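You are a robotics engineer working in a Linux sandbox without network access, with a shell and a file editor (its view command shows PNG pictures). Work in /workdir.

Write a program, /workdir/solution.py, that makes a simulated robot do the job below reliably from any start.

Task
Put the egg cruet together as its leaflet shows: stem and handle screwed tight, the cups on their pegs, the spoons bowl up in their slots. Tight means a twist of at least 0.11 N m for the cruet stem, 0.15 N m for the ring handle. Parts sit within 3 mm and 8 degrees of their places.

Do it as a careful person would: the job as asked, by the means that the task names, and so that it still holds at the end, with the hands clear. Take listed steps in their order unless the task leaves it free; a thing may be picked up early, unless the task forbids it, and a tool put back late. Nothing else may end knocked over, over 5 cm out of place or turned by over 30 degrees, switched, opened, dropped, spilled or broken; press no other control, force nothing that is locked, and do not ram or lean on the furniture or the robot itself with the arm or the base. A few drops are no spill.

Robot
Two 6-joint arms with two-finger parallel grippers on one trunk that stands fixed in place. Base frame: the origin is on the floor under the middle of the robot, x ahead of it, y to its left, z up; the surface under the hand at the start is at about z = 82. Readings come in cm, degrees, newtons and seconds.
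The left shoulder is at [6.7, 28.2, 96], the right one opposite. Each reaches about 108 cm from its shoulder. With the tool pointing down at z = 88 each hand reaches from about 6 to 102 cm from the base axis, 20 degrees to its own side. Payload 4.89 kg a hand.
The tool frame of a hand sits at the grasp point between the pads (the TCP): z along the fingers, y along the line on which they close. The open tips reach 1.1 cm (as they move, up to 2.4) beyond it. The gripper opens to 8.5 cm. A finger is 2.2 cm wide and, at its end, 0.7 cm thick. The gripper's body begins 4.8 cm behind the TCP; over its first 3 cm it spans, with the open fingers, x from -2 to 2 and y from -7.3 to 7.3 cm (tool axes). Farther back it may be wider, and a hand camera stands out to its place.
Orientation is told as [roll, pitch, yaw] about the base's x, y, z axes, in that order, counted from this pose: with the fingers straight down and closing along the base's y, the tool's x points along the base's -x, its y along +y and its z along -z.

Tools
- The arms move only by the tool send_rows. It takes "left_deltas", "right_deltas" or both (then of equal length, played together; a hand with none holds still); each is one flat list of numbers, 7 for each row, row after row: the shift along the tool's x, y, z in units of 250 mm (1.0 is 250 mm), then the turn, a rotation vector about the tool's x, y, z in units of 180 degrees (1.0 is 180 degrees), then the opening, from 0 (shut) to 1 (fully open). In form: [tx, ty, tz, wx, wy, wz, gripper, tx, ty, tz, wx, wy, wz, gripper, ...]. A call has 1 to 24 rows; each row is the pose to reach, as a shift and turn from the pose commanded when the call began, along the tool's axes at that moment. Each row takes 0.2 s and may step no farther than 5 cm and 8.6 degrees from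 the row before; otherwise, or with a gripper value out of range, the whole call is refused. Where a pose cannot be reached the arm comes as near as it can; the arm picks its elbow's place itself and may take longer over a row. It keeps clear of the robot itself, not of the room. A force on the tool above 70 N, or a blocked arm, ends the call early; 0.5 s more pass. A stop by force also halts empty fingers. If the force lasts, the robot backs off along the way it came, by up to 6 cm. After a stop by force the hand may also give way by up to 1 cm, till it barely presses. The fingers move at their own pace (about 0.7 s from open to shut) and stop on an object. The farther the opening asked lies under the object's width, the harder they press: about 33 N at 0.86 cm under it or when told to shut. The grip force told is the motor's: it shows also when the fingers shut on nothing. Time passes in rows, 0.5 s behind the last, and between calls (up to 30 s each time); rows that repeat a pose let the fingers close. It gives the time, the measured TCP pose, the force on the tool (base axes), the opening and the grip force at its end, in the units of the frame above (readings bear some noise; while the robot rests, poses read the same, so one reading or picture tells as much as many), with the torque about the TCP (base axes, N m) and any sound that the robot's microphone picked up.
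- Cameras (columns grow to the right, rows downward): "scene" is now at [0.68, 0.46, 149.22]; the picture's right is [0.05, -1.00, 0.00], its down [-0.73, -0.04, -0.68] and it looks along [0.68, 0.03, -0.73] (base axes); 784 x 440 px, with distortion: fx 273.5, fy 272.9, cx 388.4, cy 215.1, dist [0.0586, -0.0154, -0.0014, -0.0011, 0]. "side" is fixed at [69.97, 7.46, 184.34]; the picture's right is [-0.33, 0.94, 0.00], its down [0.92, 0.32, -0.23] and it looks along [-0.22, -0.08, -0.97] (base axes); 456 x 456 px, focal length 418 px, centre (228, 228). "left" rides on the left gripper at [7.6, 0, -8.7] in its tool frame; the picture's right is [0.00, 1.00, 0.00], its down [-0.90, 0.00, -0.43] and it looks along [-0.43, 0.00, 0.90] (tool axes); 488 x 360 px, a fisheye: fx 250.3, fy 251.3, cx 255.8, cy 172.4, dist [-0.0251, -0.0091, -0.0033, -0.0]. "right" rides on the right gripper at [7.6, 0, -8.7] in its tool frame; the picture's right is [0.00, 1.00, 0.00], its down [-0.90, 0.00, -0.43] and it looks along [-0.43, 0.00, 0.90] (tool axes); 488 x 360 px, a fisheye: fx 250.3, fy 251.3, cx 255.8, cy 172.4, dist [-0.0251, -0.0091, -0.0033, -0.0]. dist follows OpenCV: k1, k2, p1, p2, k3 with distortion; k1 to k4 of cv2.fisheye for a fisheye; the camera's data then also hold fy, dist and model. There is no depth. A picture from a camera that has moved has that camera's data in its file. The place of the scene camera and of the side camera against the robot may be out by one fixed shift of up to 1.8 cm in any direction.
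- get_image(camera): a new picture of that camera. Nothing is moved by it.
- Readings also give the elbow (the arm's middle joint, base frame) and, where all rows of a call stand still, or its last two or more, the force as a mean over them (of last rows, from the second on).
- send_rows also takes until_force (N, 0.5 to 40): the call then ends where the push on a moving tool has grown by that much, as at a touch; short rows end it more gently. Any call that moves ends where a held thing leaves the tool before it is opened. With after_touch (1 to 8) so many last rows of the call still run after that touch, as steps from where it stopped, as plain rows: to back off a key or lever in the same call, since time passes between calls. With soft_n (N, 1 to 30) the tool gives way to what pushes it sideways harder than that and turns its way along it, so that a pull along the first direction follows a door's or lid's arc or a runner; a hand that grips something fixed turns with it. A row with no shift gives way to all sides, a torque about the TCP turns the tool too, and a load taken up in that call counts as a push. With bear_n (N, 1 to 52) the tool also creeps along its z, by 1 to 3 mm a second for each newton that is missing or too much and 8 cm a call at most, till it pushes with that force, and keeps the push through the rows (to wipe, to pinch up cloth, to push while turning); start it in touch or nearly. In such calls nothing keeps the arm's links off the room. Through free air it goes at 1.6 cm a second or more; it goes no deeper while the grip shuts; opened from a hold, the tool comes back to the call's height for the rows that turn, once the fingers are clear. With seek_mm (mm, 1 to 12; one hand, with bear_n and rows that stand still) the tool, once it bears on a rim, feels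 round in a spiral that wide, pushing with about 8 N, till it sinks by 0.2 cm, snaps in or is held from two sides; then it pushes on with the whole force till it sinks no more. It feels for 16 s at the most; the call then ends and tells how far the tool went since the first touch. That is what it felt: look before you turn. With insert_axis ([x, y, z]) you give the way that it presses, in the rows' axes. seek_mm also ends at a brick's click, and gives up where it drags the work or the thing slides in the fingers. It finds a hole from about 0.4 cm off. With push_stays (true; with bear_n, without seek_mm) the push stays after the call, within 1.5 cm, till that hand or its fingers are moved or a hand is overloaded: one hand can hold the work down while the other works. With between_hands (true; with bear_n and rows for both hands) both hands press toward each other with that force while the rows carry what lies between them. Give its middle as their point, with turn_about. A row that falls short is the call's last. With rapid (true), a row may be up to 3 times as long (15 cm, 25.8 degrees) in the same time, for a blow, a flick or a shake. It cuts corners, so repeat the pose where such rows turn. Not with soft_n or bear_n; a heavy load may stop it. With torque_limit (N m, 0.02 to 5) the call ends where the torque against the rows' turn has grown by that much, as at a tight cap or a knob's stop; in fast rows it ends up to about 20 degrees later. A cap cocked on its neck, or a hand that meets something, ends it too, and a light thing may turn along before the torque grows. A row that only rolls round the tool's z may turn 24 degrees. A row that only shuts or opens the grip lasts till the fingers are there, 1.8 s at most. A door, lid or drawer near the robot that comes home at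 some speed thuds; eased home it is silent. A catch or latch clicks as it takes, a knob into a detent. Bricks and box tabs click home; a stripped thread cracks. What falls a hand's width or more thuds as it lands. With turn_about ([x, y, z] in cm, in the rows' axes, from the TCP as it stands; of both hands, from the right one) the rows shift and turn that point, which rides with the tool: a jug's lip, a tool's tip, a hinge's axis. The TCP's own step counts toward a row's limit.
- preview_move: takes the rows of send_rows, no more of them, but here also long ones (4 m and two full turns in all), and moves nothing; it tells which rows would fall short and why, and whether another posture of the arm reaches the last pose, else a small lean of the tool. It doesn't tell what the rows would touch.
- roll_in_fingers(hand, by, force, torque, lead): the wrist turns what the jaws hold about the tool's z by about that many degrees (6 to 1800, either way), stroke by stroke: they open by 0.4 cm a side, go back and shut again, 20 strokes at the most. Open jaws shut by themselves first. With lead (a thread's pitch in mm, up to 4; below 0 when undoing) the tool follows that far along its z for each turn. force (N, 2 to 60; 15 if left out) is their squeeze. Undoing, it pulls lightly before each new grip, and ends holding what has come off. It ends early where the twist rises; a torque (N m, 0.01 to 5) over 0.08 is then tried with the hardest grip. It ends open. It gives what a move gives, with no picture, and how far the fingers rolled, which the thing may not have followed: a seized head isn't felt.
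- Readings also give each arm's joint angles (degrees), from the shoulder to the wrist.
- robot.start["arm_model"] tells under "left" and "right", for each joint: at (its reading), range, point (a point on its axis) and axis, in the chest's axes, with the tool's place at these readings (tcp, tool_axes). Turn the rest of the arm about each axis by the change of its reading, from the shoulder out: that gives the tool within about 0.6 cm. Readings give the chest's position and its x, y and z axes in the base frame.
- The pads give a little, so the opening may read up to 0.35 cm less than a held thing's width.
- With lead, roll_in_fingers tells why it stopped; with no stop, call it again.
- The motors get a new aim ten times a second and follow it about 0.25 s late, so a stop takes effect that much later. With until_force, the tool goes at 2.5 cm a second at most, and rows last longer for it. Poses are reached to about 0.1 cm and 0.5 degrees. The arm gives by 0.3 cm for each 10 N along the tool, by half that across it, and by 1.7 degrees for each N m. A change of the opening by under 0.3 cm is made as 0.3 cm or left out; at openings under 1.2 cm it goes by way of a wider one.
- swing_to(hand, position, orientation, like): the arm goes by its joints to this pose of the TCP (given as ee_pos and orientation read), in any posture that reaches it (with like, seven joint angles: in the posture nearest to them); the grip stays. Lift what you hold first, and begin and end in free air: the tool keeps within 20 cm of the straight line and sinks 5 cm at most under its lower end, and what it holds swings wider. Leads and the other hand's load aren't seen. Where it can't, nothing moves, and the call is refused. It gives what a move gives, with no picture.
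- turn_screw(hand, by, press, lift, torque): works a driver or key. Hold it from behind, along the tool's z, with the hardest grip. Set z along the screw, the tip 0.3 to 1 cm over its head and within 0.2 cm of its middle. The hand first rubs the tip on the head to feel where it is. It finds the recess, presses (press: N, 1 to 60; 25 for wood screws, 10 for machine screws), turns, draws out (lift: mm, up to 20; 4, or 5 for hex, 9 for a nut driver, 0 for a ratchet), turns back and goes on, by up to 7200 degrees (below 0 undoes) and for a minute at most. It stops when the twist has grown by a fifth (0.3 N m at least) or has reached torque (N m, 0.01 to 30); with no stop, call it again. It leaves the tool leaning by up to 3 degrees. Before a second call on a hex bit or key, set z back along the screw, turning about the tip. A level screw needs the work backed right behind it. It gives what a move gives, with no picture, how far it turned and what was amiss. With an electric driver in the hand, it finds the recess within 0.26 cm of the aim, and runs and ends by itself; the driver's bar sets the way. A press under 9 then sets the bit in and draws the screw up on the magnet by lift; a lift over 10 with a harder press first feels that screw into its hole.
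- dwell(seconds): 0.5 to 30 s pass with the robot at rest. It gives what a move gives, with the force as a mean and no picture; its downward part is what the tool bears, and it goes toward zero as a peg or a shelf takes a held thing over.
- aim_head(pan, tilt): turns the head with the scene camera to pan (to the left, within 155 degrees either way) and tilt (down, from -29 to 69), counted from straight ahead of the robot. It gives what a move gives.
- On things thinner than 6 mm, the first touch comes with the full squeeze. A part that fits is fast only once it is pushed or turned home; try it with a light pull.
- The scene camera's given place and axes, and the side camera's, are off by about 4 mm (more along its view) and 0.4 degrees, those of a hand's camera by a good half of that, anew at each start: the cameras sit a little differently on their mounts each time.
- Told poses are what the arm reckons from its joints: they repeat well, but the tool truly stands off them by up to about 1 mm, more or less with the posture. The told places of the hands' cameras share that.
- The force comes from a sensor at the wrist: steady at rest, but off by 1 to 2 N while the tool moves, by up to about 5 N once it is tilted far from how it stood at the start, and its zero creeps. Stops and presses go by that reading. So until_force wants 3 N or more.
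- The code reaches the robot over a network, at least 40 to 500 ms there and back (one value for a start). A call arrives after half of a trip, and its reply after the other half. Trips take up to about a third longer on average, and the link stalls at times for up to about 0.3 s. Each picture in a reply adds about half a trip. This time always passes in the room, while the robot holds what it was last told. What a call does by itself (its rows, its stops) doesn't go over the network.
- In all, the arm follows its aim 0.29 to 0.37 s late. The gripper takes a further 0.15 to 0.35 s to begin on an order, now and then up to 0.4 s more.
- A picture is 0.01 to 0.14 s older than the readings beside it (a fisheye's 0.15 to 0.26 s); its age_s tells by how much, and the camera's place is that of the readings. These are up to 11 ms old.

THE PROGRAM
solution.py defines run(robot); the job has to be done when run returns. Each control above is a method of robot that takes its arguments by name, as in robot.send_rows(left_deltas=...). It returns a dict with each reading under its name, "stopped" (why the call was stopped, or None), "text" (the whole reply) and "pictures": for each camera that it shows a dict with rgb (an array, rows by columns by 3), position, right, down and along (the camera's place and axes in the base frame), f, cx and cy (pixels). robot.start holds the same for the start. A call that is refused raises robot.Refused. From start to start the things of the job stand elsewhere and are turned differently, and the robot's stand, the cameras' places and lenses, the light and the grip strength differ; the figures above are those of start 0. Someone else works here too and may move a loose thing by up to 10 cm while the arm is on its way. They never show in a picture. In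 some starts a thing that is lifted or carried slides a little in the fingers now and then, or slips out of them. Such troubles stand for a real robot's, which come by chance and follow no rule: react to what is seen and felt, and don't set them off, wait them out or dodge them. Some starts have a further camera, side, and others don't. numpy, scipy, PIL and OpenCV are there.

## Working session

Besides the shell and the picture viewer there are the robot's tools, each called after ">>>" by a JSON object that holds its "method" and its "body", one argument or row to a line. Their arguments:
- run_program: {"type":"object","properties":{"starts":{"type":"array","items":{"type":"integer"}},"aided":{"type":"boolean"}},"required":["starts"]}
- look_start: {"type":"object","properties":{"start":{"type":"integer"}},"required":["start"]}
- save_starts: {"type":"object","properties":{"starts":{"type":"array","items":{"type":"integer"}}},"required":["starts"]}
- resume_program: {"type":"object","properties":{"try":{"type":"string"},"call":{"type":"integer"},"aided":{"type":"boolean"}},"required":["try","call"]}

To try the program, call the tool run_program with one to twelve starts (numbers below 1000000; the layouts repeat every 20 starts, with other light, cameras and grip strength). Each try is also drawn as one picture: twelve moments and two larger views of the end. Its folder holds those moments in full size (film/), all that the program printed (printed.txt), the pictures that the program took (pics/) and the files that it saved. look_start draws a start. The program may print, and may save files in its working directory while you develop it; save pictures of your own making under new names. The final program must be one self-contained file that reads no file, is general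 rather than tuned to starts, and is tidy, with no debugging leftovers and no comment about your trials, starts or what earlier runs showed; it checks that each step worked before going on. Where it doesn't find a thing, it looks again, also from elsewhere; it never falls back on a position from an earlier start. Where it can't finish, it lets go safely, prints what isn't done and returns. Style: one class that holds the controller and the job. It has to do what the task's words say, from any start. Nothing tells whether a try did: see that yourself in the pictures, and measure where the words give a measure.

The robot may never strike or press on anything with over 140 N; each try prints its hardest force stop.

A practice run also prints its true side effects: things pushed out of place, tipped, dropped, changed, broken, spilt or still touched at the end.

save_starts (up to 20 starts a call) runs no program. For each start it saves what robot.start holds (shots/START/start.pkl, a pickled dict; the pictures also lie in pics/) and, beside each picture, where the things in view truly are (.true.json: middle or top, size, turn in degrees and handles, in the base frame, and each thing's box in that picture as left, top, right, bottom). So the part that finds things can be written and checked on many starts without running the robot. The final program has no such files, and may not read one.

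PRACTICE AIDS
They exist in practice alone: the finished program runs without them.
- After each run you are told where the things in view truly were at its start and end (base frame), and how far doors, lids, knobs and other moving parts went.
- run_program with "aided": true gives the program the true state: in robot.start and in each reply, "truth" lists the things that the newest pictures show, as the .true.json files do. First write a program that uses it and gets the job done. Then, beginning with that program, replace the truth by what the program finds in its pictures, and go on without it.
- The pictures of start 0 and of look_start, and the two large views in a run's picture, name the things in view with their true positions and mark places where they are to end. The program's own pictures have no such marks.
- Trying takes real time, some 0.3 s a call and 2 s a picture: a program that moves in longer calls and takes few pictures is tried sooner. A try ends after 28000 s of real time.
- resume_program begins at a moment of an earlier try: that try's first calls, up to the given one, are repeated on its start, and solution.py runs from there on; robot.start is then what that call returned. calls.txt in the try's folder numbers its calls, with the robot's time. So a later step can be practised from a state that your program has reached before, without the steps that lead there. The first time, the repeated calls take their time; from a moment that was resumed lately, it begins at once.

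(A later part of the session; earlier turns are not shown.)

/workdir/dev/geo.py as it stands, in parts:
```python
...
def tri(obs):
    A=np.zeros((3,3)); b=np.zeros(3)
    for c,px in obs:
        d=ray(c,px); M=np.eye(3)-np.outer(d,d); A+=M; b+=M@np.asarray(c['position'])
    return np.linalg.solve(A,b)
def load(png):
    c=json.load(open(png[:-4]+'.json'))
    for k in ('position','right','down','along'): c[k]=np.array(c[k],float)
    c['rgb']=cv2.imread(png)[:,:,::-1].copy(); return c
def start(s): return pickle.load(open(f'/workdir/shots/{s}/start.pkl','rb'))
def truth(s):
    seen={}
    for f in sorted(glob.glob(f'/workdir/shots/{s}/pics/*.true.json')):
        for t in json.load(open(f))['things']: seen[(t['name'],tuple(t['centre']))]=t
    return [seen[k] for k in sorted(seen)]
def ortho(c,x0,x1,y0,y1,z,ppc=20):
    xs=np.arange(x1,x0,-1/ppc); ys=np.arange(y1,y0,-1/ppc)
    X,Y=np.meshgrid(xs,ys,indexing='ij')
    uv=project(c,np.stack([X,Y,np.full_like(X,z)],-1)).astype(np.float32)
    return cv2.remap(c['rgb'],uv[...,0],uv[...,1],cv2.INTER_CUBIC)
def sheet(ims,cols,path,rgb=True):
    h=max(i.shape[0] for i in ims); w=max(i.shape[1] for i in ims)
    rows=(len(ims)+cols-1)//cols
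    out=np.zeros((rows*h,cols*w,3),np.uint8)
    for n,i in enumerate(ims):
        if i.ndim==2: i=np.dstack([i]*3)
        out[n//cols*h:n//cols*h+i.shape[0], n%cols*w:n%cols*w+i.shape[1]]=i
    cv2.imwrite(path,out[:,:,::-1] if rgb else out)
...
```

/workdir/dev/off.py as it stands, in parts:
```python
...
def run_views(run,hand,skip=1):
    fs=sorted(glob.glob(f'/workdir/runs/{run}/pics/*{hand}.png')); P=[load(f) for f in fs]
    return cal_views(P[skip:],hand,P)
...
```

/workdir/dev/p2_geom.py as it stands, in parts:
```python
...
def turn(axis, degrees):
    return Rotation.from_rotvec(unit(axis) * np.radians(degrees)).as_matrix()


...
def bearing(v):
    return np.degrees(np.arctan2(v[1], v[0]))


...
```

```bash
cd /workdir/dev; cat off.py geo.py ring0.py; cat e8.py; cat t4.py
```

```text
"""offline helpers on top of the solution parts"""
import glob, json, pickle, os, sys, time
import geo
from geo import sheet, start, truth, load
for f in sorted(glob.glob('/workdir/dev/p[1-4]_*.py')): exec(compile(open(f).read(),f,'exec'))
np.set_printoptions(suppress=True,precision=2,linewidth=200)
A0=np.array([[0,1,0],[-0.9028,0,-0.4301],[-0.4301,0,0.9028]]).T; A0/=np.linalg.norm(A0,axis=0)
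TOLD={'left':np.array([7.5665,.0992,-8.5307]),'right':np.array([7.5688,.1203,-8.785])}
def cal_views(pics,hand,calpics=None,widths=None):
    V=[make_view(p) for p in pics]; calpics=calpics or pics
    v=moved(V[0],TOLD[hand],A0); v.rgb=np.median([p['rgb'] for p in calpics],0)
    m,q=calibrate_mount(v); out=[]
    for i,w in enumerate(V):
        R=w.axes@A0.T; p=w.position-R@TOLD[hand]; w=moved(w,p+R@m.position,R@m.axes); w.valid=open_area(m,8.5 if widths is None else widths[i]); w.field=w.field*w.valid[...,None]; w.tool=(p,R); out.append(w)
    return out
def run_views(run,hand,skip=1):
    fs=sorted(glob.glob(f'/workdir/runs/{run}/pics/*{hand}.png')); P=[load(f) for f in fs]
    return cal_views(P[skip:],hand,P)
def draw(view,part,pose,half=None,size=400,dots=True,centre=None):
    pts,_=outline(part,(view.position-pose[0])@pose[1]); u=project(view,pose[0]+pts@pose[1].T)
    c=(u.max(0)+u.min(0))/2 if centre is None else project(view,centre); half=half or (np.ptp(u,axis=0).max()/2+8); k=size/(2*half)
    im=cv2.warpAffine(view.rgb,np.array([[k,0,size/2-k*c[0]],[0,k,size/2-k*c[1]]]),(size,size),flags=cv2.INTER_CUBIC)
    if dots:
        for p in (u-c)*k+size/2: cv2.circle(im,(int(round(p[0])),int(round(p[1]))),1,(0,255,255),-1)
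    return im
def label(im,t): cv2.putText(im,str(t),(3,14),0,0.5,(255,0,255),1); return im
def lv(f):
    v=Record(**pickle.load(open(f,'rb'))); v.field=edge_field(v.rgb)*v.valid[...,None]; return v
def lvs(run,pat='*'): return [lv(f) for f in sorted(glob.glob(f'/workdir/runs/{run}/v[0-9][0-9][0-9]_{pat}.pkl'))]
import numpy as np, cv2, json, pickle, glob, os
from scipy.spatial.transform import Rotation as Rot
def project(c, P):
    P=np.asarray(P,float); d=P-np.asarray(c['position'])
    x,y,z=d@np.asarray(c['right']),d@np.asarray(c['down']),d@np.asarray(c['along'])
    k=c.get('dist'); m=c.get('model')
    if m=='fisheye':
        r=np.hypot(x,y)+1e-12; t=np.arctan2(r,z); t2=t*t
        s=t*(1+t2*(k[0]+t2*(k[1]+t2*(k[2]+t2*k[3]))))/r
        u,v=x*s,y*s
    else:
        u,v=x/z,y/z
        if k is not None:
            r2=u*u+v*v; g=1+r2*(k[0]+r2*(k[1]+r2*k[4]))
            u,v=u*g+2*k[2]*u*v+k[3]*(r2+2*u*u), v*g+k[2]*(r2+2*v*v)+2*k[3]*u*v
    return np.stack([c['cx']+c['f']*u, c['cy']+c.get('fy',c['f'])*v],-1)
def ray(c, px):
    px=np.asarray(px,float)
    u=(px[...,0]-c['cx'])/c['f']; v=(px[...,1]-c['cy'])/c.get('fy',c['f'])
    k=c.get('dist'); m=c.get('model')
    if m=='fisheye':
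        rd=np.hypot(u,v)+1e-12; t=rd.copy()
        for _ in range(12):
            t2=t*t; t=rd/(1+t2*(k[0]+t2*(k[1]+t2*(k[2]+t2*k[3]))))
        x,y,z=u/rd*np.sin(t),v/rd*np.sin(t),np.cos(t)
    else:
        x,y=u.copy(),v.copy()
        if k is not None:
            for _ in range(20):
                r2=x*x+y*y; g=1+r2*(k[0]+r2*(k[1]+r2*k[4]))
                x,y=(u-2*k[2]*x*y-k[3]*(r2+2*x*x))/g,(v-k[2]*(r2+2*y*y)-2*k[3]*x*y)/g
        z=np.ones_like(x)
    d=x[...,None]*np.asarray(c['right'])+y[...,None]*np.asarray(c['down'])+z[...,None]*np.asarray(c['along'])
    return d/np.linalg.norm(d,axis=-1,keepdims=True)
def onz(c,px,z):
    d=ray(c,px); p=np.asarray(c['position'])
    return p+d*((z-p[2])/d[...,2])[...,None]
def tri(obs):
    A=np.zeros((3,3)); b=np.zeros(3)
    for c,px in obs:
        d=ray(c,px); M=np.eye(3)-np.outer(d,d); A+=M; b+=M@np.asarray(c['position'])
    return np.linalg.solve(A,b)
def load(png):
    c=json.load(open(png[:-4]+'.json'))
    for k in ('position','right','down','along'): c[k]=np.array(c[k],float)
    c['rgb']=cv2.imread(png)[:,:,::-1].copy(); return c
def start(s): return pickle.load(open(f'/workdir/shots/{s}/start.pkl','rb'))
def truth(s):
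    seen={}
    for f in sorted(glob.glob(f'/workdir/shots/{s}/pics/*.true.json')):
        for t in json.load(open(f))['things']: seen[(t['name'],tuple(t['centre']))]=t
    return [seen[k] for k in sorted(seen)]
def ortho(c,x0,x1,y0,y1,z,ppc=20):
    xs=np.arange(x1,x0,-1/ppc); ys=np.arange(y1,y0,-1/ppc)
    X,Y=np.meshgrid(xs,ys,indexing='ij')
    uv=project(c,np.stack([X,Y,np.full_like(X,z)],-1)).astype(np.float32)
    return cv2.remap(c['rgb'],uv[...,0],uv[...,1],cv2.INTER_CUBIC)
def sheet(ims,cols,path,rgb=True):
    h=max(i.shape[0] for i in ims); w=max(i.shape[1] for i in ims)
    rows=(len(ims)+cols-1)//cols
    out=np.zeros((rows*h,cols*w,3),np.uint8)
    for n,i in enumerate(ims):
        if i.ndim==2: i=np.dstack([i]*3)
        out[n//cols*h:n//cols*h+i.shape[0], n%cols*w:n%cols*w+i.shape[1]]=i
    cv2.imwrite(path,out[:,:,::-1] if rgb else out)
def plane(c,o,ex,ey,w,h,ppc=60,grid=1.0):
    """picture of the plane through o; ex to the right, ey up; w,h = (min,max)"""
    xs=np.arange(w[0],w[1],1/ppc); ys=np.arange(h[1],h[0],-1/ppc)
    X,Y=np.meshgrid(xs,ys)
    uv=project(c,np.asarray(o,float)+X[...,None]*np.asarray(ex,float)+Y[...,None]*np.asarray(ey,float)).astype(np.float32)
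    im=cv2.remap(c['rgb'],uv[...,0],uv[...,1],cv2.INTER_CUBIC)
    if grid:
        for x in np.arange(np.ceil(w[0]/grid)*grid,w[1],grid):
            for y in np.arange(np.ceil(h[0]/grid)*grid,h[1],grid):
                cv2.drawMarker(im,(int(round((x-w[0])*ppc)),int(round((h[1]-y)*ppc))),(255,0,0) if x==0 or y==0 else (0,160,255),cv2.MARKER_CROSS,5,1)
        for y in np.arange(np.ceil(h[0]),h[1]): cv2.putText(im,'%d'%y,(0,int((h[1]-y)*ppc)),0,0.4,(255,0,255),1)
    return im
def facing(c,p):
    d=np.asarray(p,float)-c['position']; d[2]=0; d/=np.linalg.norm(d); return np.array([d[1],-d[0],0])
from geo import *
def field(rgb,sig=1.0,eps=0.012):
    im=cv2.GaussianBlur(np.log(rgb.astype(np.float32)+25),(0,0),sig)
    gx=cv2.Sobel(im,cv2.CV_32F,1,0,scale=1/8); gy=cv2.Sobel(im,cv2.CV_32F,0,1,scale=1/8)
    a=(gx*gx).mean(2); b=(gx*gy).mean(2); c=(gy*gy).mean(2); e=a+c+1e-12
    m=1/(np.sqrt(e)*(np.sqrt(cv2.GaussianBlur(e,(0,0),3))+eps))
    return (a-c)*m,2*b*m
def ringmap(c,xs,ys,z,r,step):
    X,Y=np.meshgrid(xs,ys)
    uv=project(c,np.stack([X,Y,np.full_like(X,z)],-1)).astype(np.float32)
    im=cv2.remap(c['rgb'],uv[...,0],uv[...,1],cv2.INTER_LINEAR,borderMode=cv2.BORDER_REPLICATE)
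    A,Bq=field(im)
    n=int(r/step)+4; u,v=np.meshgrid(np.arange(-n,n+1),np.arange(-n,n+1))
    w=np.exp(-0.5*((np.hypot(u,v)-r/step)/1.0)**2); w/=w.sum(); ph=2*np.arctan2(v,u)
    return cv2.filter2D(A,-1,w*np.cos(ph))+cv2.filter2D(Bq,-1,w*np.sin(ph))
def run(robot):
    b = Exp(robot); h = 'left'
    st = b.things('cruet stem')[0]['centre']
    k = int(np.argmin([apart(st, q) for q in ((56.5, 30.6), (53.7, 31.5), (52.5, 30))]))
    c = np.array([(68.5, -5.8, 83.4), (64.55, -5.4, 83.4), (61.6, -7.6, 83.4)][k]); b.log('variant', k, st)
    b.look('left'); b.park('right')
    base = b.base(h, c); c = base[0]; az = bearing(base[1][:, 0])
    def roll(deg, step, **kw):
        n = int(np.ceil(abs(deg) / step)); g = b.width[h] / 8.5
        o = b.call('send_rows', left_deltas=[v for i in range(1, n + 1) for v in (0, 0, 0, 0, 0, deg * i / n / 180, g)], **kw)
        b.show(h, 'roll %s' % str(o['stopped'])[:70]); return o['stopped']
    def screw(name, width, final):
        for i in range(10):
            if roll(180, (12, 18, 23)[k], torque_limit=0.06, **({'bear_n': 4} if k != 1 or i == 0 else {})): break
            b.grip(h, width); roll(-180, 23); b.grip(h, 0)
        b.true(name, c + 10 * Z, h)
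        roll(24, 1.0, torque_limit=final); b.true(name, c + 10 * Z, h)
    rel = b.take(h, STEM, (b.foot(b.things('cruet stem')[0]), I3), 99, 0, 7.2, 4.0, 'stem')
    b.put(h, STEM, rel, c + 1.2 * Z, 70, 2.0, 'stem')
    screw('cruet stem', 3.2, 0.15)
    b.grip(h, 8.5); p, R = b.pose(h); b.move(h, (p + 10 * Z, R))
    t = b.things('slotted spoon plate')[0]
    rel = b.take(h, PLATE, (b.foot(t), turn(Z, t['yaw'] + 30)), 95, 0, 2.85, 4.0, 'plate', spin=5)
    have = bearing((upright(0) @ rel[1])[:, 0]); yaw = wrap(az + 30 - have, 60)
    b.put(h, PLATE, rel, c + 8.7 * Z, yaw, 4.6, 'plate', width=4.0); b.true('slotted spoon plate', c, h)
    t = b.things('gilt collar')[0]
    rel = b.take(h, COLLAR, (b.foot(t), I3), 97, 0, 2.55, 3.6, 'collar')
    b.put(h, COLLAR, rel, c + 10.3 * Z, 0, 3.0, 'collar', width=4.0); b.true('gilt collar', c, h)
    t = b.things('ring handle')[0]
    rel = b.take(h, HANDLE, (b.foot(t), turn(Z, t['yaw'])), 97, 90, 6.0, 3.0, 'handle', spin=10)
    b.put(h, HANDLE, rel, c + 11.7 * Z, 70, 1.6, 'handle', z=106)
    screw('ring handle', 5.0, 0.15); b.true('slotted spoon plate', c, h); b.true('cruet stem', c, h)
    held = b.pose(h)
    b.grip(h, 8.5); p, R = b.pose(h); b.move(h, (p + 4 * Z, R))
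    V = []
    for yaw in (-60, 0, 60):
        b.over(h, at_height(c, 104), yaw); V.append(b.look(h, 'top'))
    plate, sc = max((fit(V, PLATE, (c + 8.7 * Z, turn(Z, a)), [swing(Z, 5), shift(X, .2), shift(Y, .2), shift(Z, .2)]) for a in range(0, 60, 8)), key=lambda r: r[1])
    b.log('plate', plate[0], bearing(plate[1][:, 0]), sc, 'pegs', az); az = bearing(plate[1][:, 0])
    for n, t in enumerate(sorted(b.things('egg spoon'), key=lambda t: t['centre'][1])[:3]):
        pose = (b.foot(t), turn(Z, t['yaw'])); yaw = t['yaw'] + 90; V = []
        for back in (-4, 0):
            b.over(h, at_height(pose[0], 98) + back * heading(yaw), yaw, 106 if back else 98); V.append(b.look(h, 'spoon'))
        pose, sc = fit(V, SPOON, pose, [shift(X, .3), shift(Y, .3), shift(Z, .2), swing(heading(yaw + 90), 2, 8 * Z)]); b.log('spoon', t['centre'], pose[0], pose[1][:, 2], sc)
        b.grip(h, 2.8); tcp = pose[0] + pose[1][:, 2] * 8.45 + 1.3 * Z + 0.3 * heading(yaw + 180)
        b.move(h, (tcp, upright(yaw))); b.look(h, 'spoon_at'); b.grip(h, 0)
        p, R = b.pose(h); rel = ((pose[0] - p) @ R, R.T @ pose[1]); b.log(rel[0])
        b.move(h, (p + 8 * Z, R), step=2); b.inhand(h, SPOON, rel, 'spoon_up')
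        a = az + 120 + 60 * n; R = upright(wrap(a + 180)); seat = plate[0] + SLOT_CIRCLE * heading(a) + 0.3 * Z
        goal = seat + 0.8 * Z - R @ rel[0]; b.over(h, goal, wrap(a + 180), 106); b.move(h, (goal, R)); b.inhand(h, SPOON, rel, 'spoon_hover')
        b.move(h, (goal - 7.7 * Z, R), step=.5, until_force=4); b.show(h, 'touch'); b.log('left over', b.pose(h)[0] - goal + 7.45 * Z); b.look(h, 'spoon_touch')
        b.grip(h, 2.8); p, R = b.pose(h); b.move(h, (at_height(p, 104), R)); b.look(h, 'spoon_done'); b.true('egg spoon', seat, h); b.log('seat', seat, a)
    b.grip(h, 5); b.over(h, held[0] + 3 * Z, lean_and_yaw(h, held)[1] + (180 if lean_and_yaw(h, held)[1] < -50 else 0), 106); b.move(h, (held[0], b.pose(h)[1])); b.grip(h, 0)
    for i in range(14):
        roll(4, 2)
        if 'crack' in b.state['text'] or 'sound' in b.state['text']: b.log([l for l in b.state['text'].split('\n') if 'crack' in l or 'sound' in l])
    b.true('slotted spoon plate', c, h); b.true('cruet stem', c, h); b.true('ring handle', c, h)
    b.grip(h, 8.5); p, R = b.pose(h); b.move(h, (p + 6 * Z, R))
from off import *
def lying(h,tilt,n,about=X,period=360): return [(h,turn(Z,a)@turn(about,tilt)) for a in np.arange(0,period,period/n)]
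for s in (1,3,8,11,14):
    T=truth(s)
    for hand in ('left','right'):
        V=run_views(f'005_start{s}',hand); c=V[3].tool[0]; sg=1 if hand=='left' else -1
        V=[V[i] for i in (0,1,6,7,8)]
        t=time.time(); maps=plan_maps(V,c+[-2,sg*26,0],(20,20))
        jobs=[('plated egg cup',CUP,[(82,np.eye(3)),(83,np.eye(3))],8,3,2.6),('plated egg cup',CUP,lying(83.55,83,24),4,3,2.6)] if sg<0 else [('cruet stem',STEM,[(82.9,np.eye(3))],3,2,5.75),('slotted spoon plate',PLATE,[(82.9,turn(Z,a)) for a in range(0,60,6)],2,3,.8),('gilt collar',COLLAR,[(82.9,np.eye(3))],4,1.5,.7),('ring handle',HANDLE,lying(83.8,92,24),3,3,2.9),('ring handle',HANDLE,lying(82.9,0,12,period=180),2,3,2.9),('egg spoon',SPOON,lying(83.6,0,12,period=180),7,2,5.05)]
        for name,part,rests,n,gap,mid in jobs:
            out=[]
            for pose,sc in search(maps,part,rests,n,gap):
                fr=[shift(X,.5),shift(Y,.5),shift(Z,.3),swing(Z,8,pose[1][:,2]*mid)]
                p,s2=fit(V,part,pose,fr,(1,.3))
                ctr=p[0]+p[1][:,2]*mid; d=min(np.linalg.norm(ctr-t_['centre']) for t_ in T if t_['name']==name)
                out.append('%.2f/%.2f%s'%(sc,s2,'[%.2f]'%d if d<1 else ''))
            print(s,name[-6:],len(rests),' '.join(out))
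        print('time',round(time.time()-t,1))
```

View /workdir/start0/pics/000_scene.png

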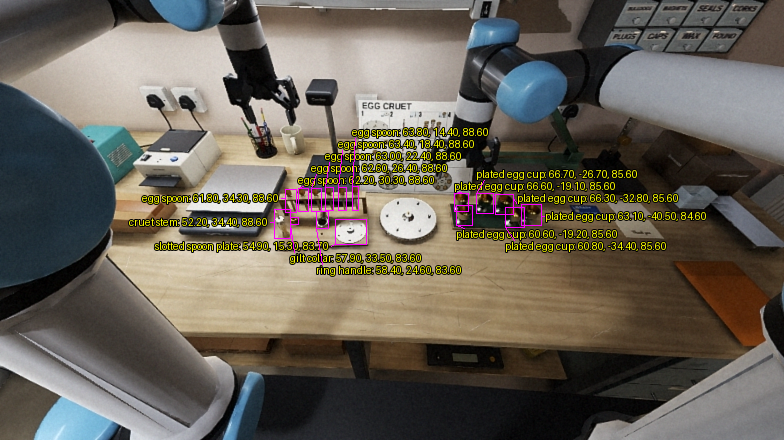

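```bash
cd /workdir/dev; cat > t10.py <<'E'
from off import *
ims=[]
for s in (11,3):
  for hand in ('left','right'):
    V=run_views(f'005_start{s}',hand)
    print(s,hand,[ (v.tool[0].round(0).tolist(), round(bearing(-v.tool[1][:,0]))) for v in V])
    ims+= [V[i].rgb for i in (0,6,7)]
sheet(ims,3,'/workdir/v/a.png')
E
python3 t10.py; cat e3.py | head -60
```

```text
11 left [([58.0, 24.0, 104.0], 0), ([58.0, 12.0, 102.0], -50), ([56.0, 2.0, 104.0], -110), ([62.0, -8.0, 100.0], -50), ([65.0, -8.0, 97.0], 0), ([60.0, 0.0, 102.0], 55), ([59.0, 18.0, 104.0], 115), ([64.0, 18.0, 102.0], 55), ([54.0, 17.0, 102.0], 0)]
11 right [([58.0, -40.0, 104.0], 0), ([58.0, -28.0, 102.0], 50), ([56.0, -18.0, 104.0], 110), ([62.0, -8.0, 100.0], 50), ([65.0, -8.0, 97.0], 0), ([60.0, -16.0, 102.0], -55), ([59.0, -34.0, 104.0], -115), ([64.0, -34.0, 102.0], -55), ([54.0, -32.0, 102.0], 0)]
3 left [([59.0, 5.0, 104.0], 0), ([58.0, -7.0, 102.0], -50), ([56.0, -17.0, 104.0], -110), ([61.0, -26.0, 101.0], -59), ([62.0, -26.0, 100.0], -52), ([60.0, -19.0, 102.0], 55), ([59.0, -1.0, 104.0], 115), ([64.0, -1.0, 102.0], 55), ([54.0, -3.0, 102.0], 0)]
3 right [([58.0, -59.0, 104.0], 0), ([59.0, -47.0, 102.0], 50), ([57.0, -37.0, 104.0], 110), ([63.0, -27.0, 100.0], 50), ([65.0, -27.0, 97.0], 0), ([60.0, -35.0, 102.0], -55), ([59.0, -53.0, 104.0], -115), ([64.0, -53.0, 102.0], -55), ([54.0, -51.0, 102.0], 0)]
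def find_base(pics):
    step=0.3; xs=np.arange(25,110,step); ys=np.arange(-70,60,step); tot=0
    for k in ('scene','left','right'):
        tot=tot+cv2.GaussianBlur(cv2.dilate(ringmap(pics[k],xs,ys,83.2,9.0,step),np.ones((5,5))),(0,0),1)
    j,i=np.unravel_index(tot.argmax(),tot.shape); return np.array([xs[i],ys[j],0])
def run(robot):
    b=B(robot); c=find_base(robot.start['pictures']); print(c)
    b.move('right',c+[-10,-45,112])
    for h,sg in (('left',1),('right',-1)):
        for dx,dy,z,yaw in ((-4,32,104,0),(-4,20,102,-50),(-6,10,104,-110),(0,0,100,-50),(3,0,97,0),(-2,8,102,55),(-3,26,104,115),(2,26,102,55),(-8,24,102,0)):
            b.move(h,c+[dx,dy*sg,z],rpy(0,0,yaw*sg),hold=2); b.r.get_image(camera=h)
            print(h,yaw*sg,b.st[h+'_joint angles'],b.st[h+'_ee_pos'],b.st[h+'_orientation'])
        b.move(h,c+[-10,45*sg,112],rpy(0,0,0))
```

View /workdir/v/a.png

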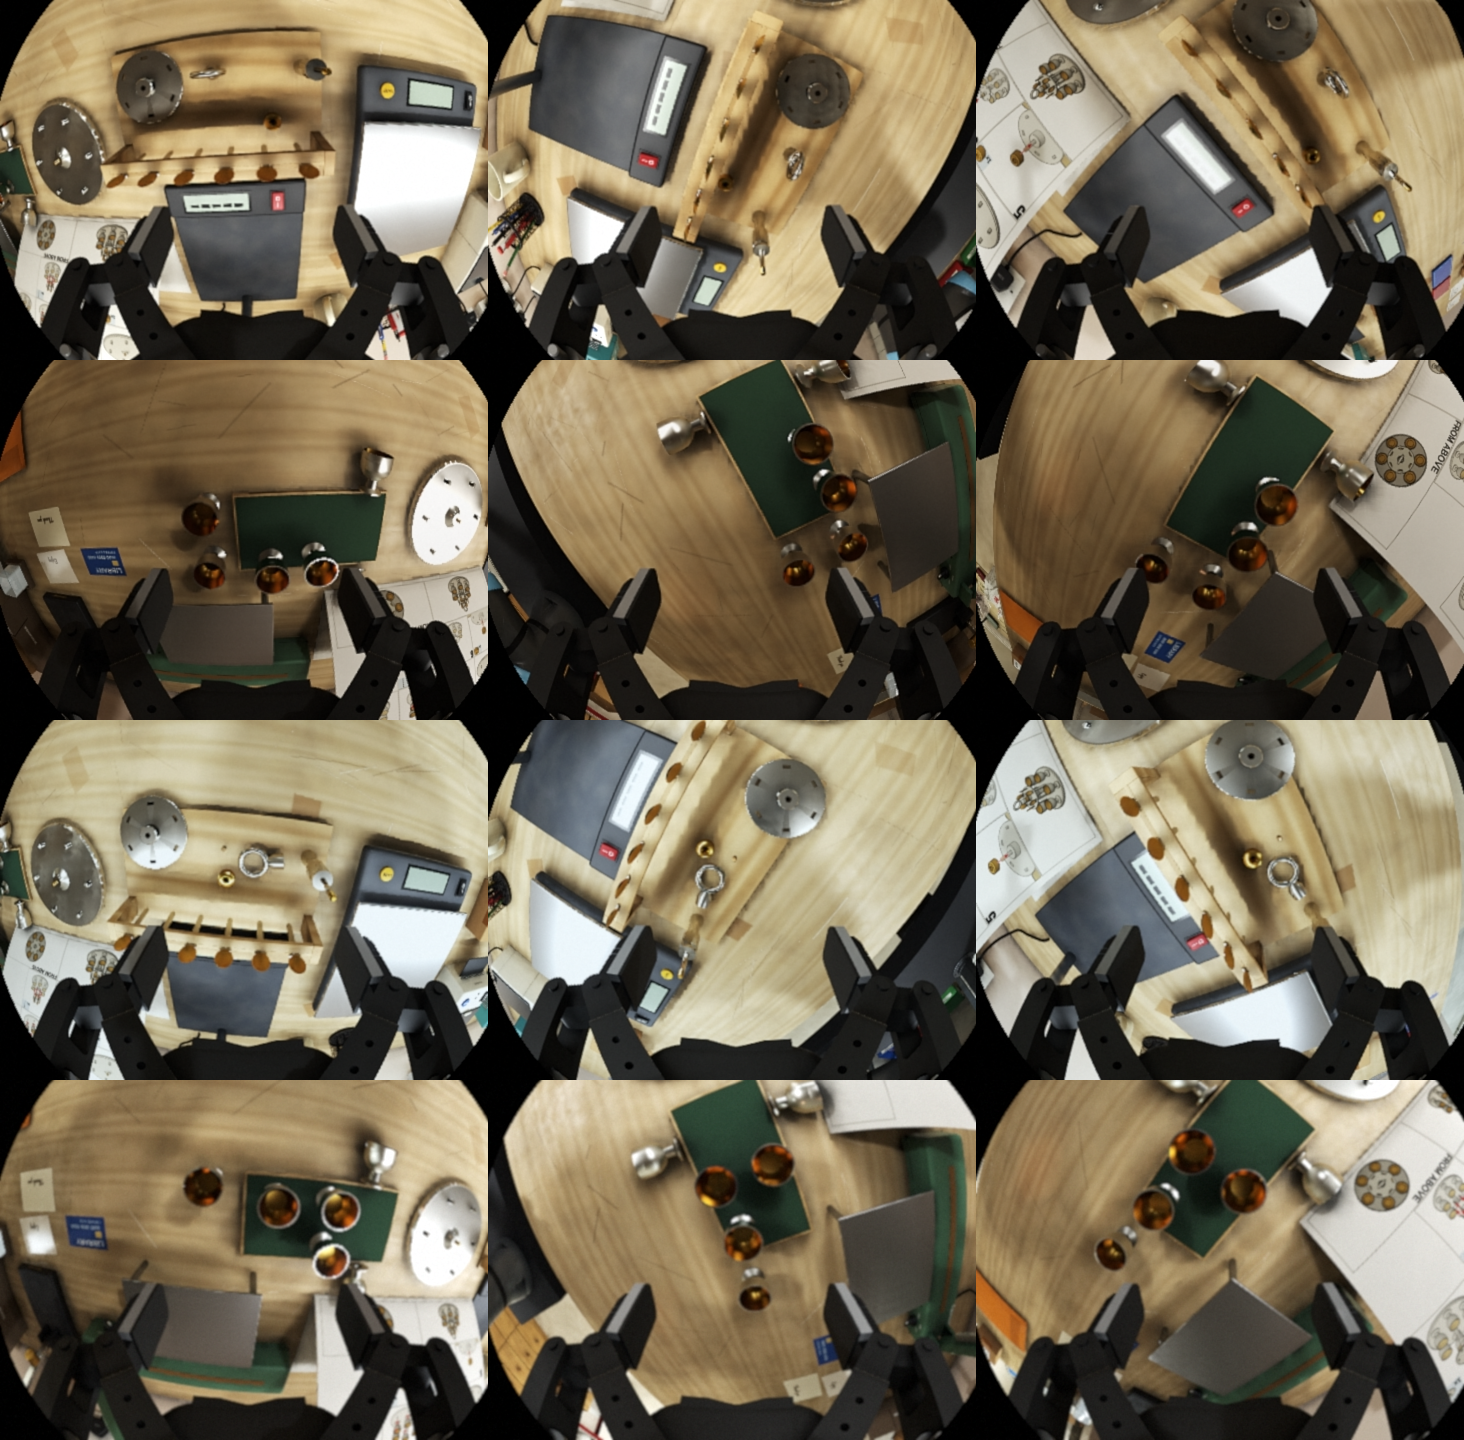

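```bash
cd /workdir/dev; cat > t11.py <<'E'
from off import *
fs=sorted(glob.glob('/workdir/runs/005_start11/pics/*right.png')); P=[load(f) for f in fs][1:]
for a,b in (((380,118),(296,212)),((458,81),(367,262)),((404,231),(227,295))):
    print(geo.tri([(P[6],np.array(a,float)),(P[7],np.array(b,float))]))
base={0:(61.5,-2.3),1:(65.5,-21.7),2:(67.3,-13),3:(62.5,-27.4),4:(65.8,-10.9),5:(60.76,-7.1),6:(64.9,-7.3),7:(76.6,-7.9),8:(60.4,-9.4),9:(64.55,-5.4),10:(61.6,-19),11:(61.25,-7.2),12:(68.5,-2.8),13:(68.8,-9.1),14:(78.7,-7.3),15:(79.9,-7),16:(59.5,-23.5),17:(68.95,-5.7),18:(58,-16.9),19:(67.3,-1.6)}
pickle.dump(base,open('base.pkl','wb'))
ims=[]
for s in range(20):
    T=truth(s); sp=np.array(sorted([t['centre'] for t in T if t['name']=='egg spoon'],key=lambda c:c[1]))
    yaw=bearing(sp[-1]-sp[0])-90; R=turn(Z,yaw); c=np.array([*base[s],0])
    f=lambda p:((np.array(p)-c)@R).round(1).tolist()
    print(s,'yaw %.1f'%yaw,'sp',len(sp),f(sp[0])[:2],set((t['tilt'],round(t['yaw']-yaw)) for t in T if t['name']=='egg spoon'))
    print('    ',[(t['name'].split()[-1][:3],*f(t['centre']),t['tilt']) for t in T if t['name'] in('gilt collar','ring handle','plated egg cup') and (t['name']!='plated egg cup' or t['tilt']>5 or f(t['centre'])[0]>5.5)])
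    if s in (0,7,16,18):
        ims.append(geo.ortho(start(s)['pictures']['scene'],c[0]-45,c[0]+35,c[1]-75,c[1]+75,82,5))
sheet(ims,2,'/workdir/v/a.png')
E
python3 t11.py; grep -h "TRUE egg" /workdir/runs/012*/log.txt
```

```text
[ 73.61 -38.75  84.83]
[ 80.05 -35.1   93.67]
[ 72.33 -53.22  89.67]
0 yaw 5.7 sp 6 [4.0, 16.4] {(0, -90)}
     [('col', -0.0, 36.0, 83.6, 0), ('han', -0.4, 27.1, 83.6, 98)]
1 yaw -4.0 sp 6 [0.7, 17.3] {(0, -90)}
     [('col', -5.0, 35.7, 83.6, 0), ('cup', -7.7, -21.2, 83.9, 83), ('cup', -6.3, -28.1, 83.9, 83), ('cup', 5.8, -37.6, 84.6, 0), ('cup', 5.7, -23.7, 85.6, 0), ('cup', 7.6, -16.5, 85.6, 0), ('han', -7.4, 31.5, 83.6, 98)]
2 yaw 7.8 sp 6 [4.2, 16.5] {(0, -90)}
     [('col', -3.1, 32.6, 83.6, 0), ('cup', -9.4, -33.6, 83.9, 82), ('han', -5.3, 27.0, 85.8, 0)]
3 yaw -6.3 sp 6 [3.3, 17.3] {(0, -90)}
     [('col', -2.5, 28.4, 83.6, 0), ('cup', -7.4, -17.7, 83.9, 82), ('cup', 9.4, -16.6, 83.9, 82), ('han', -5.1, 32.3, 83.6, 98)]
4 yaw -6.9 sp 6 [2.4, 16.9] {(0, -90)}
     [('col', -0.3, 25.8, 83.6, 0), ('han', -1.6, 37.5, 83.6, 98)]
5 yaw 2.9 sp 6 [3.0, 17.1] {(0, -90)}
     [('col', -0.4, 31.1, 83.6, 0), ('han', -8.4, 29.6, 83.8, 90)]
6 yaw 0.3 sp 6 [2.3, 17.2] {(0, -89)}
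     [('col', -8.2, 32.9, 83.6, 0), ('cup', -8.1, -35.9, 83.9, 83), ('han', -2.0, 31.6, 83.6, 98)]
7 yaw 4.9 sp 6 [4.1, 15.6] {(0, -90)}
     [('col', -1.5, 28.0, 83.6, 0), ('cup', -10.1, -32.6, 83.9, 82), ('han', -1.7, 32.1, 83.6, 98)]
8 yaw 2.3 sp 6 [2.5, 17.3] {(0, -90)}
     [('col', -5.7, 34.1, 83.6, 0), ('cup', 1.8, -38.3, 83.9, 83), ('han', -7.2, 29.5, 83.8, 89)]
9 yaw 6.6 sp 6 [3.0, 17.0] {(0, -90)}
     [('col', -1.8, 30.3, 83.6, 0), ('cup', -7.0, -25.2, 83.9, 83), ('han', -6.5, 27.4, 85.8, 0)]
10 yaw -4.0 sp 6 [-0.9, 16.0] {(0, -90)}
     [('col', -4.1, 29.0, 83.6, 0), ('cup', -7.8, -25.9, 83.9, 83), ('cup', 6.0, -32.3, 85.6, 0), ('cup', 5.6, -23.4, 85.6, 0), ('han', -10.4, 26.4, 85.8, 0)]
11 yaw 2.9 sp 6 [0.8, 16.9] {(0, -90)}
     [('col', -2.2, 34.1, 83.6, 0), ('cup', -6.5, -17.1, 83.9, 83), ('cup', 10.5, -17.6, 84.8, 48), ('han', -8.7, 27.4, 85.8, 0)]
12 yaw 5.4 sp 6 [2.5, 16.9] {(0, -90)}
     [('col', -2.8, 30.2, 83.6, 0), ('han', -8.5, 29.1, 83.6, 98)]
13 yaw 0.3 sp 6 [2.2, 17.0] {(0, -89)}
     [('col', -6.5, 29.3, 83.6, 0), ('cup', -10.0, -17.8, 83.9, 82), ('han', -2.4, 34.5, 83.6, 98)]
14 yaw -5.2 sp 6 [2.6, 17.1] {(0, -90)}
     [('col', 0.2, 29.3, 83.6, 0), ('han', -5.2, 27.8, 83.6, 98)]
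15 yaw 2.3 sp 6 [3.4, 16.9] {(0, -90)}
     [('col', -1.9, 32.9, 83.6, 0), ('cup', -7.4, -18.2, 83.9, 82), ('han', -6.1, 27.4, 85.8, 0)]
16 yaw -5.7 sp 6 [1.0, 16.8] {(0, -90)}
     [('col', -3.1, 35.6, 83.6, 0), ('cup', 5.8, -31.5, 85.6, 0), ('cup', 6.3, -16.1, 85.6, 0), ('han', -6.5, 26.7, 83.6, 98)]
17 yaw 7.4 sp 6 [1.8, 16.6] {(0, -90)}
     [('col', -4.4, 33.3, 83.6, 0), ('han', -7.7, 27.1, 85.8, 0)]
18 yaw -2.3 sp 6 [3.1, 17.2] {(0, -90)}
     [('col', -1.0, 30.2, 83.6, 0), ('cup', -5.7, -38.5, 83.9, 82), ('han', -1.3, 38.0, 83.6, 98)]
19 yaw 5.2 sp 6 [2.3, 17.6] {(0, -90)}
     [('col', -5.0, 27.9, 83.6, 0), ('han', -2.5, 32.8, 83.6, 98)]
TRUE egg spoon [58.9, -4.2, 91.0] -144.0 0 [85.9, 96.0]
TRUE egg spoon [57.4, -7.7, 91.0] -84.0 0 [85.9, 96.0]
TRUE egg spoon [57.5, -7.8, 91.0] -86.0 0 [85.9, 96.0]
TRUE egg spoon [65.4, -4.7, 91.0] -105.0 0 [85.9, 96.0]
TRUE egg spoon [66.1, -8.3, 91.0] -45.0 0 [85.9, 96.0]
TRUE egg spoon [66.1, -8.4, 91.0] -45.0 3 [85.9, 96.0]
TRUE egg spoon [61.3, -3.4, 91.0] -120.0 0 [85.9, 96.0]
TRUE egg spoon [61.3, -7.3, 91.0] -60.0 0 [85.9, 96.0]
TRUE egg spoon [61.3, -7.3, 91.0] -60.0 0 [85.9, 96.0]
```

View /workdir/v/a.png

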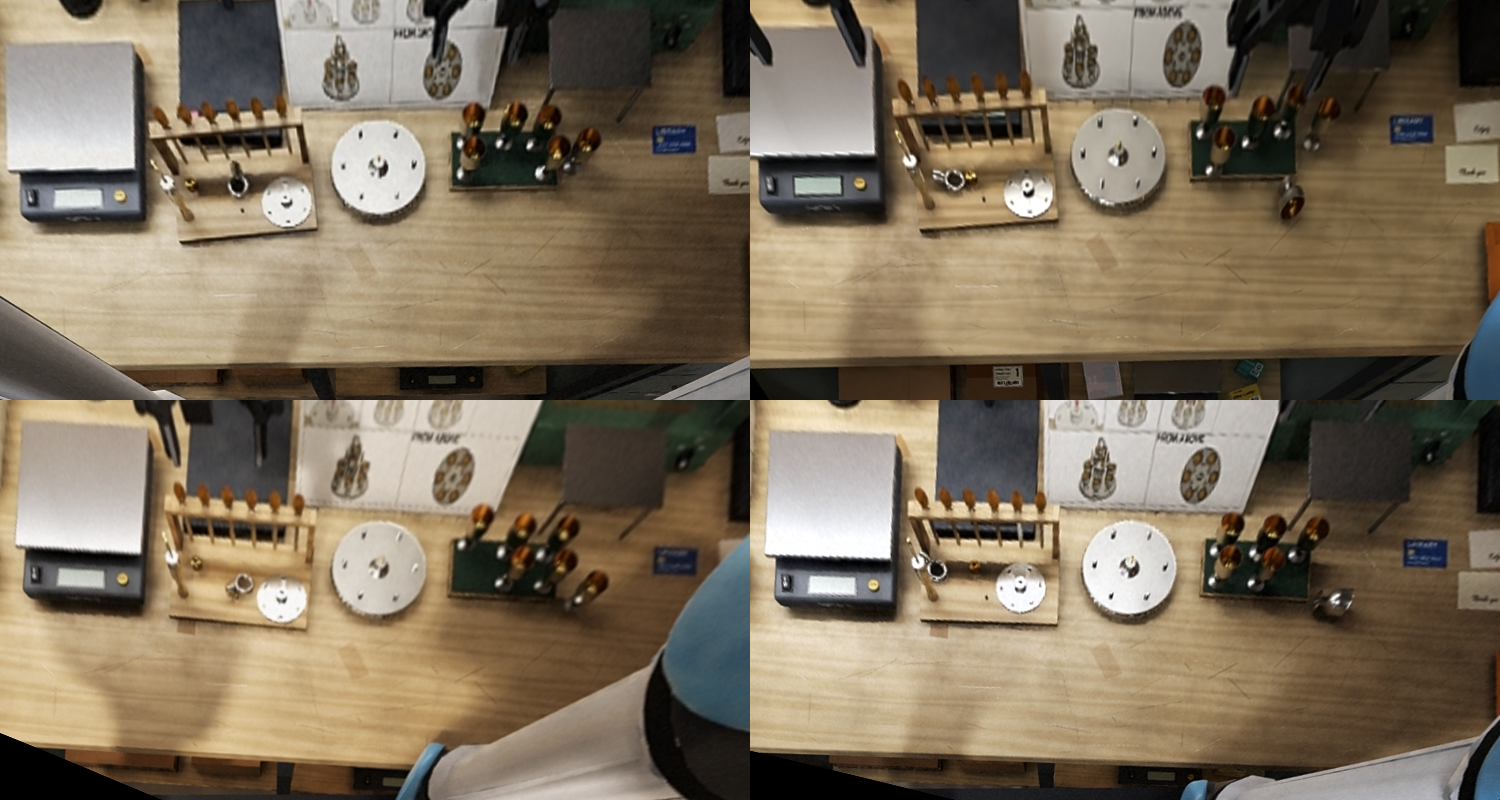

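```bash
cd /workdir; cut -c1-215 runs/012_start17/log.txt | sed -n '6,24p;45,66p' | sed 's/left //; s/roll //'; echo; cut -c1-200 runs/012_start9/log.txt | grep -A28 -m1 '^touch' | sed 's/left //; s/roll //' | cut -c1-200 | head -24; tail -18 runs/012_start11/log.txt | cut -c1-170
```

```text
rel [-0.01 -0.05  7.25]
inhand stem_shut [-0.05 -0.02 -0.  ] 0.8716393949883742
goal [68.92 -5.73 93.77]
hover t 27.1 [68.93, -5.68, 93.68] [0.0, 0.0, 70.0] F [0.2, -0.1, -0.9] T [0.05, -0.01, 0.01] w 2.09 25.2
inhand stem_hover [-0.06 -0.03 -0.  ] 0.8025283032599286
STOP stopped in row 8 (hand): the force on the tool changed by as much as was as
touch t 29.3 [68.91, -5.7, 92.13] [-0.2, -0.1, 70.0] F [0.0, -0.2, 1.3] T [0.05, 0.0, 0.02] w 2.09 25.1
over [-0.01  0.03  0.36]
None t 34.2 [68.98, -5.65, 92.08] [0.1, -0.1, -110.3] F [2.2, 1.7, 2.0] T [0.1, -0.03, 0.02] w 2.09 24.9
None t 38.1 [68.9, -5.74, 91.88] [0.2, 0.0, 69.9] F [-0.4, -0.4, 0.1] T [0.06, -0.09, 0.02] w 3.19 0.1
None t 43.0 [68.96, -5.59, 91.87] [0.2, 0.2, -110.0] F [1.6, 4.5, 3.9] T [0.07, -0.06, 0.04] w 2.09 24.9
None t 47.0 [68.9, -5.76, 91.71] [-0.2, -0.1, 70.0] F [-0.1, -0.1, 0.0] T [0.01, -0.04, -0.03] w 3.19 0.0
stopped in row 15 (hand): the torque grew by the amount asked; th t 54.2 left [68.96, -5.57, 91.69] [0.0, 0.2, -97.8] F [0.2, 0.4, 0.8] T [-0.01, -0.02, -0.01] w 2.09 24.7
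TRUE cruet stem [68.9, -5.7, 90.5] 179.0 0 [84.8, 96.3]
None t 59.8 [68.99, -5.59, 91.69] [0.0, 0.2, -121.7] F [-0.1, -0.4, 0.6] T [0.06, -0.08, 0.01] w 2.09 25.1
TRUE cruet stem [68.9, -5.7, 90.5] 155.0 0 [84.8, 96.3]
locate plate [59.66 11.69 82.92] -52.66362863244948 0.9450353452672557
shut t 74.9 [59.63, 11.74, 85.75] [-0.3, 0.4, -0.5] F [-0.7, 0.1, 1.0] T [-0.03, -0.09, 0.01] w 2.35 24.1
rel [-0.05 -0.04  2.83]
shut t 115.8 [57.92, 20.31, 88.68] [0.0, -0.4, 98.3] F [0.2, -0.4, 0.6] T [0.06, 0.01, 0.01] w 0.73 24.9
rel [0.15 0.   5.97]
inhand handle_shut [-0.04  0.06  0.  ] 0.6841392866239436
goal [ 69.02  -5.59 102.6 ]
hover t 119.9 [68.99, -5.54, 102.55] [0.4, -0.1, 69.9] F [0.0, -0.4, -0.5] T [0.05, -0.04, 0.02] w 0.73 24.8
inhand handle_hover [-0.13  0.06  0.  ] 0.8181702439911955
STOP stopped in row 7 (hand): the force on the tool changed by as much as was as
touch t 121.9 [69.01, -5.62, 101.28] [-0.1, -0.3, 70.4] F [-2.7, -0.3, 1.1] T [0.08, 0.02, -0.01] w 0.73 24.8
over [-0.01 -0.03  0.28]
None t 128.1 [68.97, -5.7, 101.26] [0.1, -0.3, -110.2] F [-3.5, -2.2, 4.8] T [-0.16, -0.05, 0.01] w 0.73 24.6
None t 132.2 [69.06, -5.62, 101.07] [-0.2, -0.1, 70.4] F [0.1, -0.4, 0.2] T [0.06, 0.01, 0.0] w 5.04 0.0
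None t 139.5 [68.96, -5.73, 101.01] [0.2, -0.3, -109.8] F [-3.9, -1.9, 3.3] T [-0.1, -0.01, 0.01] w 0.73 24.5
None t 144.2 [69.06, -5.64, 100.82] [-0.2, -0.2, 70.3] F [0.2, -0.4, -0.1] T [0.06, 0.03, 0.01] w 4.99 0.0
None t 151.1 [68.97, -5.71, 100.74] [0.2, -0.4, -109.7] F [-3.7, -2.1, 4.4] T [0.01, -0.03, 0.01] w 0.73 25.1
None t 155.2 [69.06, -5.63, 100.52] [-0.1, -0.1, 70.3] F [-0.4, -0.8, 0.2] T [0.15, -0.08, 0.01] w 4.95 0.2
None t 162.7 [68.94, -5.75, 100.48] [0.0, -0.3, -109.7] F [-3.7, -2.4, 3.4] T [-0.07, 0.03, 0.05] w 0.73 25.0
None t 167.4 [69.06, -5.64, 100.24] [-0.2, 0.1, 70.4] F [-0.3, -0.5, 0.3] T [0.06, -0.05, 0.02] w 4.95 0.1
None t 173.1 [68.96, -5.72, 100.2] [-0.1, -0.1, -109.9] F [-3.6, -1.8, 5.3] T [0.08, -0.01, 0.04] w 0.77 23.9
None t 177.2 [69.03, -5.65, 99.9] [0.1, 0.0, 70.3] F [-0.3, -0.4, 0.3] T [0.06, -0.07, 0.01] w 4.99 0.1
None t 182.7 [68.98, -5.7, 99.85] [0.1, -0.3, -109.9] F [-4.0, -1.6, 3.4] T [0.08, 0.05, 0.03] w 0.77 24.7
None t 187.1 [69.03, -5.63, 99.62] [-0.2, 0.1, 70.2] F [0.2, 0.1, 0.3] T [-0.02, 0.01, 0.01] w 4.99 0.1
None t 193.4 [68.98, -5.72, 99.53] [0.0, -0.3, -109.9] F [-4.0, -2.4, 3.8] T [0.13, -0.03, 0.01] w 0.77 24.6

touch t 33.6 [64.68, -5.37, 92.12] [-0.2, 0.2, 69.8] F [0.0, -0.4, 0.6] T [0.01, -0.03, 0.0] w 2.08 33.2
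over [ 0.01 -0.05  0.31]
None t 38.0 [64.64, -5.42, 92.07] [0.2, -0.4, -110.3] F [0.6, -5.5, 3.6] T [-0.15, 0.3, 0.02] w 2.08 33.0
None t 42.2 [64.68, -5.28, 91.88] [-0.2, 0.1, 70.1] F [0.5, -0.2, 0.9] T [0.03, 0.07, -0.01] w 3.15 0.0
None t 48.6 [64.55, -5.46, 91.83] [0.0, -0.4, -110.4] F [-1.7, -5.2, 0.7] T [-0.02, 0.25, 0.02] w 2.08 33.1
None t 52.8 [64.67, -5.24, 91.84] [-0.2, 0.2, 70.0] F [0.1, -0.4, 0.4] T [0.06, 0.02, 0.0] w 3.15 0.2
stopped in row 8 (hand): the torque grew by the amount asked; the t 56.4 left [64.65, -5.39, 91.82] [0.1, -0.1, -35.2] F [0.4, -0.3, 0.0] T [0.05, 0.03, -0.01] w 2.08 32.6
TRUE cruet stem [64.5, -5.4, 90.5] -119.0 0 [84.8, 96.3]
None t 62.4 [64.62, -5.42, 91.81] [0.1, 0.0, -59.3] F [0.1, -0.2, -0.1] T [0.03, 0.05, 0.03] w 2.08 32.8
TRUE cruet stem [64.5, -5.4, 90.5] -143.0 0 [84.8, 96.3]
locate plate [56.65 12.65 82.96] -53.344346241159464 0.9797646373987696
shut t 77.4 [56.64, 12.67, 85.79] [0.0, 0.3, -0.4] F [-0.1, 0.2, -0.3] T [-0.03, -0.01, 0.02] w 2.35 32.8
rel [-0.02 -0.02  2.83]
inhand plate_shut [-0.02  0.02 -0.  ] 0.9710418220140092
goal [64.61 -5.33 99.6 ]
hover t 81.7 [64.59, -5.41, 99.63] [0.1, -0.2, -0.4] F [0.3, -0.7, -0.8] T [0.1, 0.06, 0.01] w 2.35 33.2
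inhand plate_hover [-0.02  0.02 -0.  ] 0.8831511156480881
STOP stopped in row 5 (hand): the force on the tool changed by as much as was as
touch t 83.6 [64.61, -5.35, 99.02] [0.1, -0.2, -0.4] F [-0.3, -0.1, -0.6] T [0.07, 0.03, 0.0] w 2.35 33.1
over [-0.   -0.02  4.02]
TRUE slotted spoon plate [64.6, -5.4, 93.1] -82.0 0 [92.3, 93.9]
locate collar [59.26 24.62 83.04] 0.0 0.7541044890620318
shut t 98.5 [59.33, 24.68, 85.61] [-0.3, -0.3, 0.1] F [0.7, -0.4, 0.3] T [0.09, 0.1, 0.01] w 1.99 32.5
rel [ 0.09 -0.05  2.57]
seat [ 59.66 -10.7   92.38] 246.2418355706862
roll None t 373.8 left [61.24, -7.3, 99.57] [0.1, 0.1, 124.0] F [-0.5, 0.4, 0.4] T [-0.07, -0.09, 0.16] w 0.76 41.5
roll None t 375.1 left [61.24, -7.3, 99.57] [0.0, 0.1, 119.9] F [-0.4, 0.3, 0.2] T [-0.03, -0.06, 0.18] w 0.76 41.8
roll None t 376.4 left [61.23, -7.3, 99.57] [0.0, 0.1, 115.9] F [-0.5, 0.5, 0.5] T [-0.08, -0.07, 0.18] w 0.76 42.1
roll None t 377.6 left [61.23, -7.3, 99.57] [0.0, 0.2, 112.1] F [-0.4, 0.7, 0.3] T [-0.07, -0.05, 0.18] w 0.76 41.4
roll None t 378.9 left [61.23, -7.3, 99.57] [0.0, 0.1, 108.1] F [0.1, 0.4, 0.3] T [-0.07, 0.01, 0.24] w 0.76 41.8
roll None t 380.1 left [61.22, -7.3, 99.56] [0.0, 0.2, 104.2] F [0.0, 0.5, 0.3] T [-0.07, 0.0, 0.31] w 0.76 41.5
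roll None t 381.3 left [61.22, -7.3, 99.56] [0.0, 0.2, 100.2] F [-0.2, 0.6, 0.1] T [-0.08, -0.01, 0.35] w 0.76 42.3
roll None t 382.6 left [61.22, -7.3, 99.56] [0.0, 0.2, 96.4] F [-0.5, 0.7, 0.4] T [-0.11, -0.06, 0.41] w 0.76 41.5
roll None t 383.9 left [61.21, -7.3, 99.56] [0.0, 0.2, 92.4] F [-0.6, 0.5, 0.4] T [-0.08, -0.07, 0.48] w 0.76 41.3
roll None t 385.1 left [61.21, -7.3, 99.56] [0.0, 0.2, 88.5] F [-0.4, 0.4, 0.2] T [-0.08, -0.03, 0.54] w 0.76 41.6
roll None t 386.4 left [61.21, -7.3, 99.56] [0.0, 0.2, 84.7] F [0.0, 0.5, 0.3] T [-0.09, 0.01, 0.65] w 0.8 41.6
roll None t 387.6 left [61.21, -7.3, 99.56] [0.0, 0.2, 80.9] F [-0.4, 0.4, 0.1] T [-0.06, -0.02, 0.67] w 0.8 41.9
roll None t 388.9 left [61.2, -7.29, 99.56] [0.0, 0.2, 76.7] F [-0.5, 0.8, 0.5] T [-0.06, -0.04, 0.59] w 0.8 42.1
roll None t 390.2 left [61.26, -7.28, 99.56] [0.0, 0.1, 72.5] F [-0.6, 0.7, 0.8] T [-0.02, 0.0, 0.5] w 0.8 41.7
TRUE slotted spoon plate [61.3, -7.2, 92.9] -41.0 0 [92.1, 93.7]
TRUE cruet stem [61.3, -7.2, 90.4] -24.0 0 [84.6, 96.1]
TRUE ring handle [61.3, -7.2, 98.0] -106.0 0 [95.1, 100.9]
```

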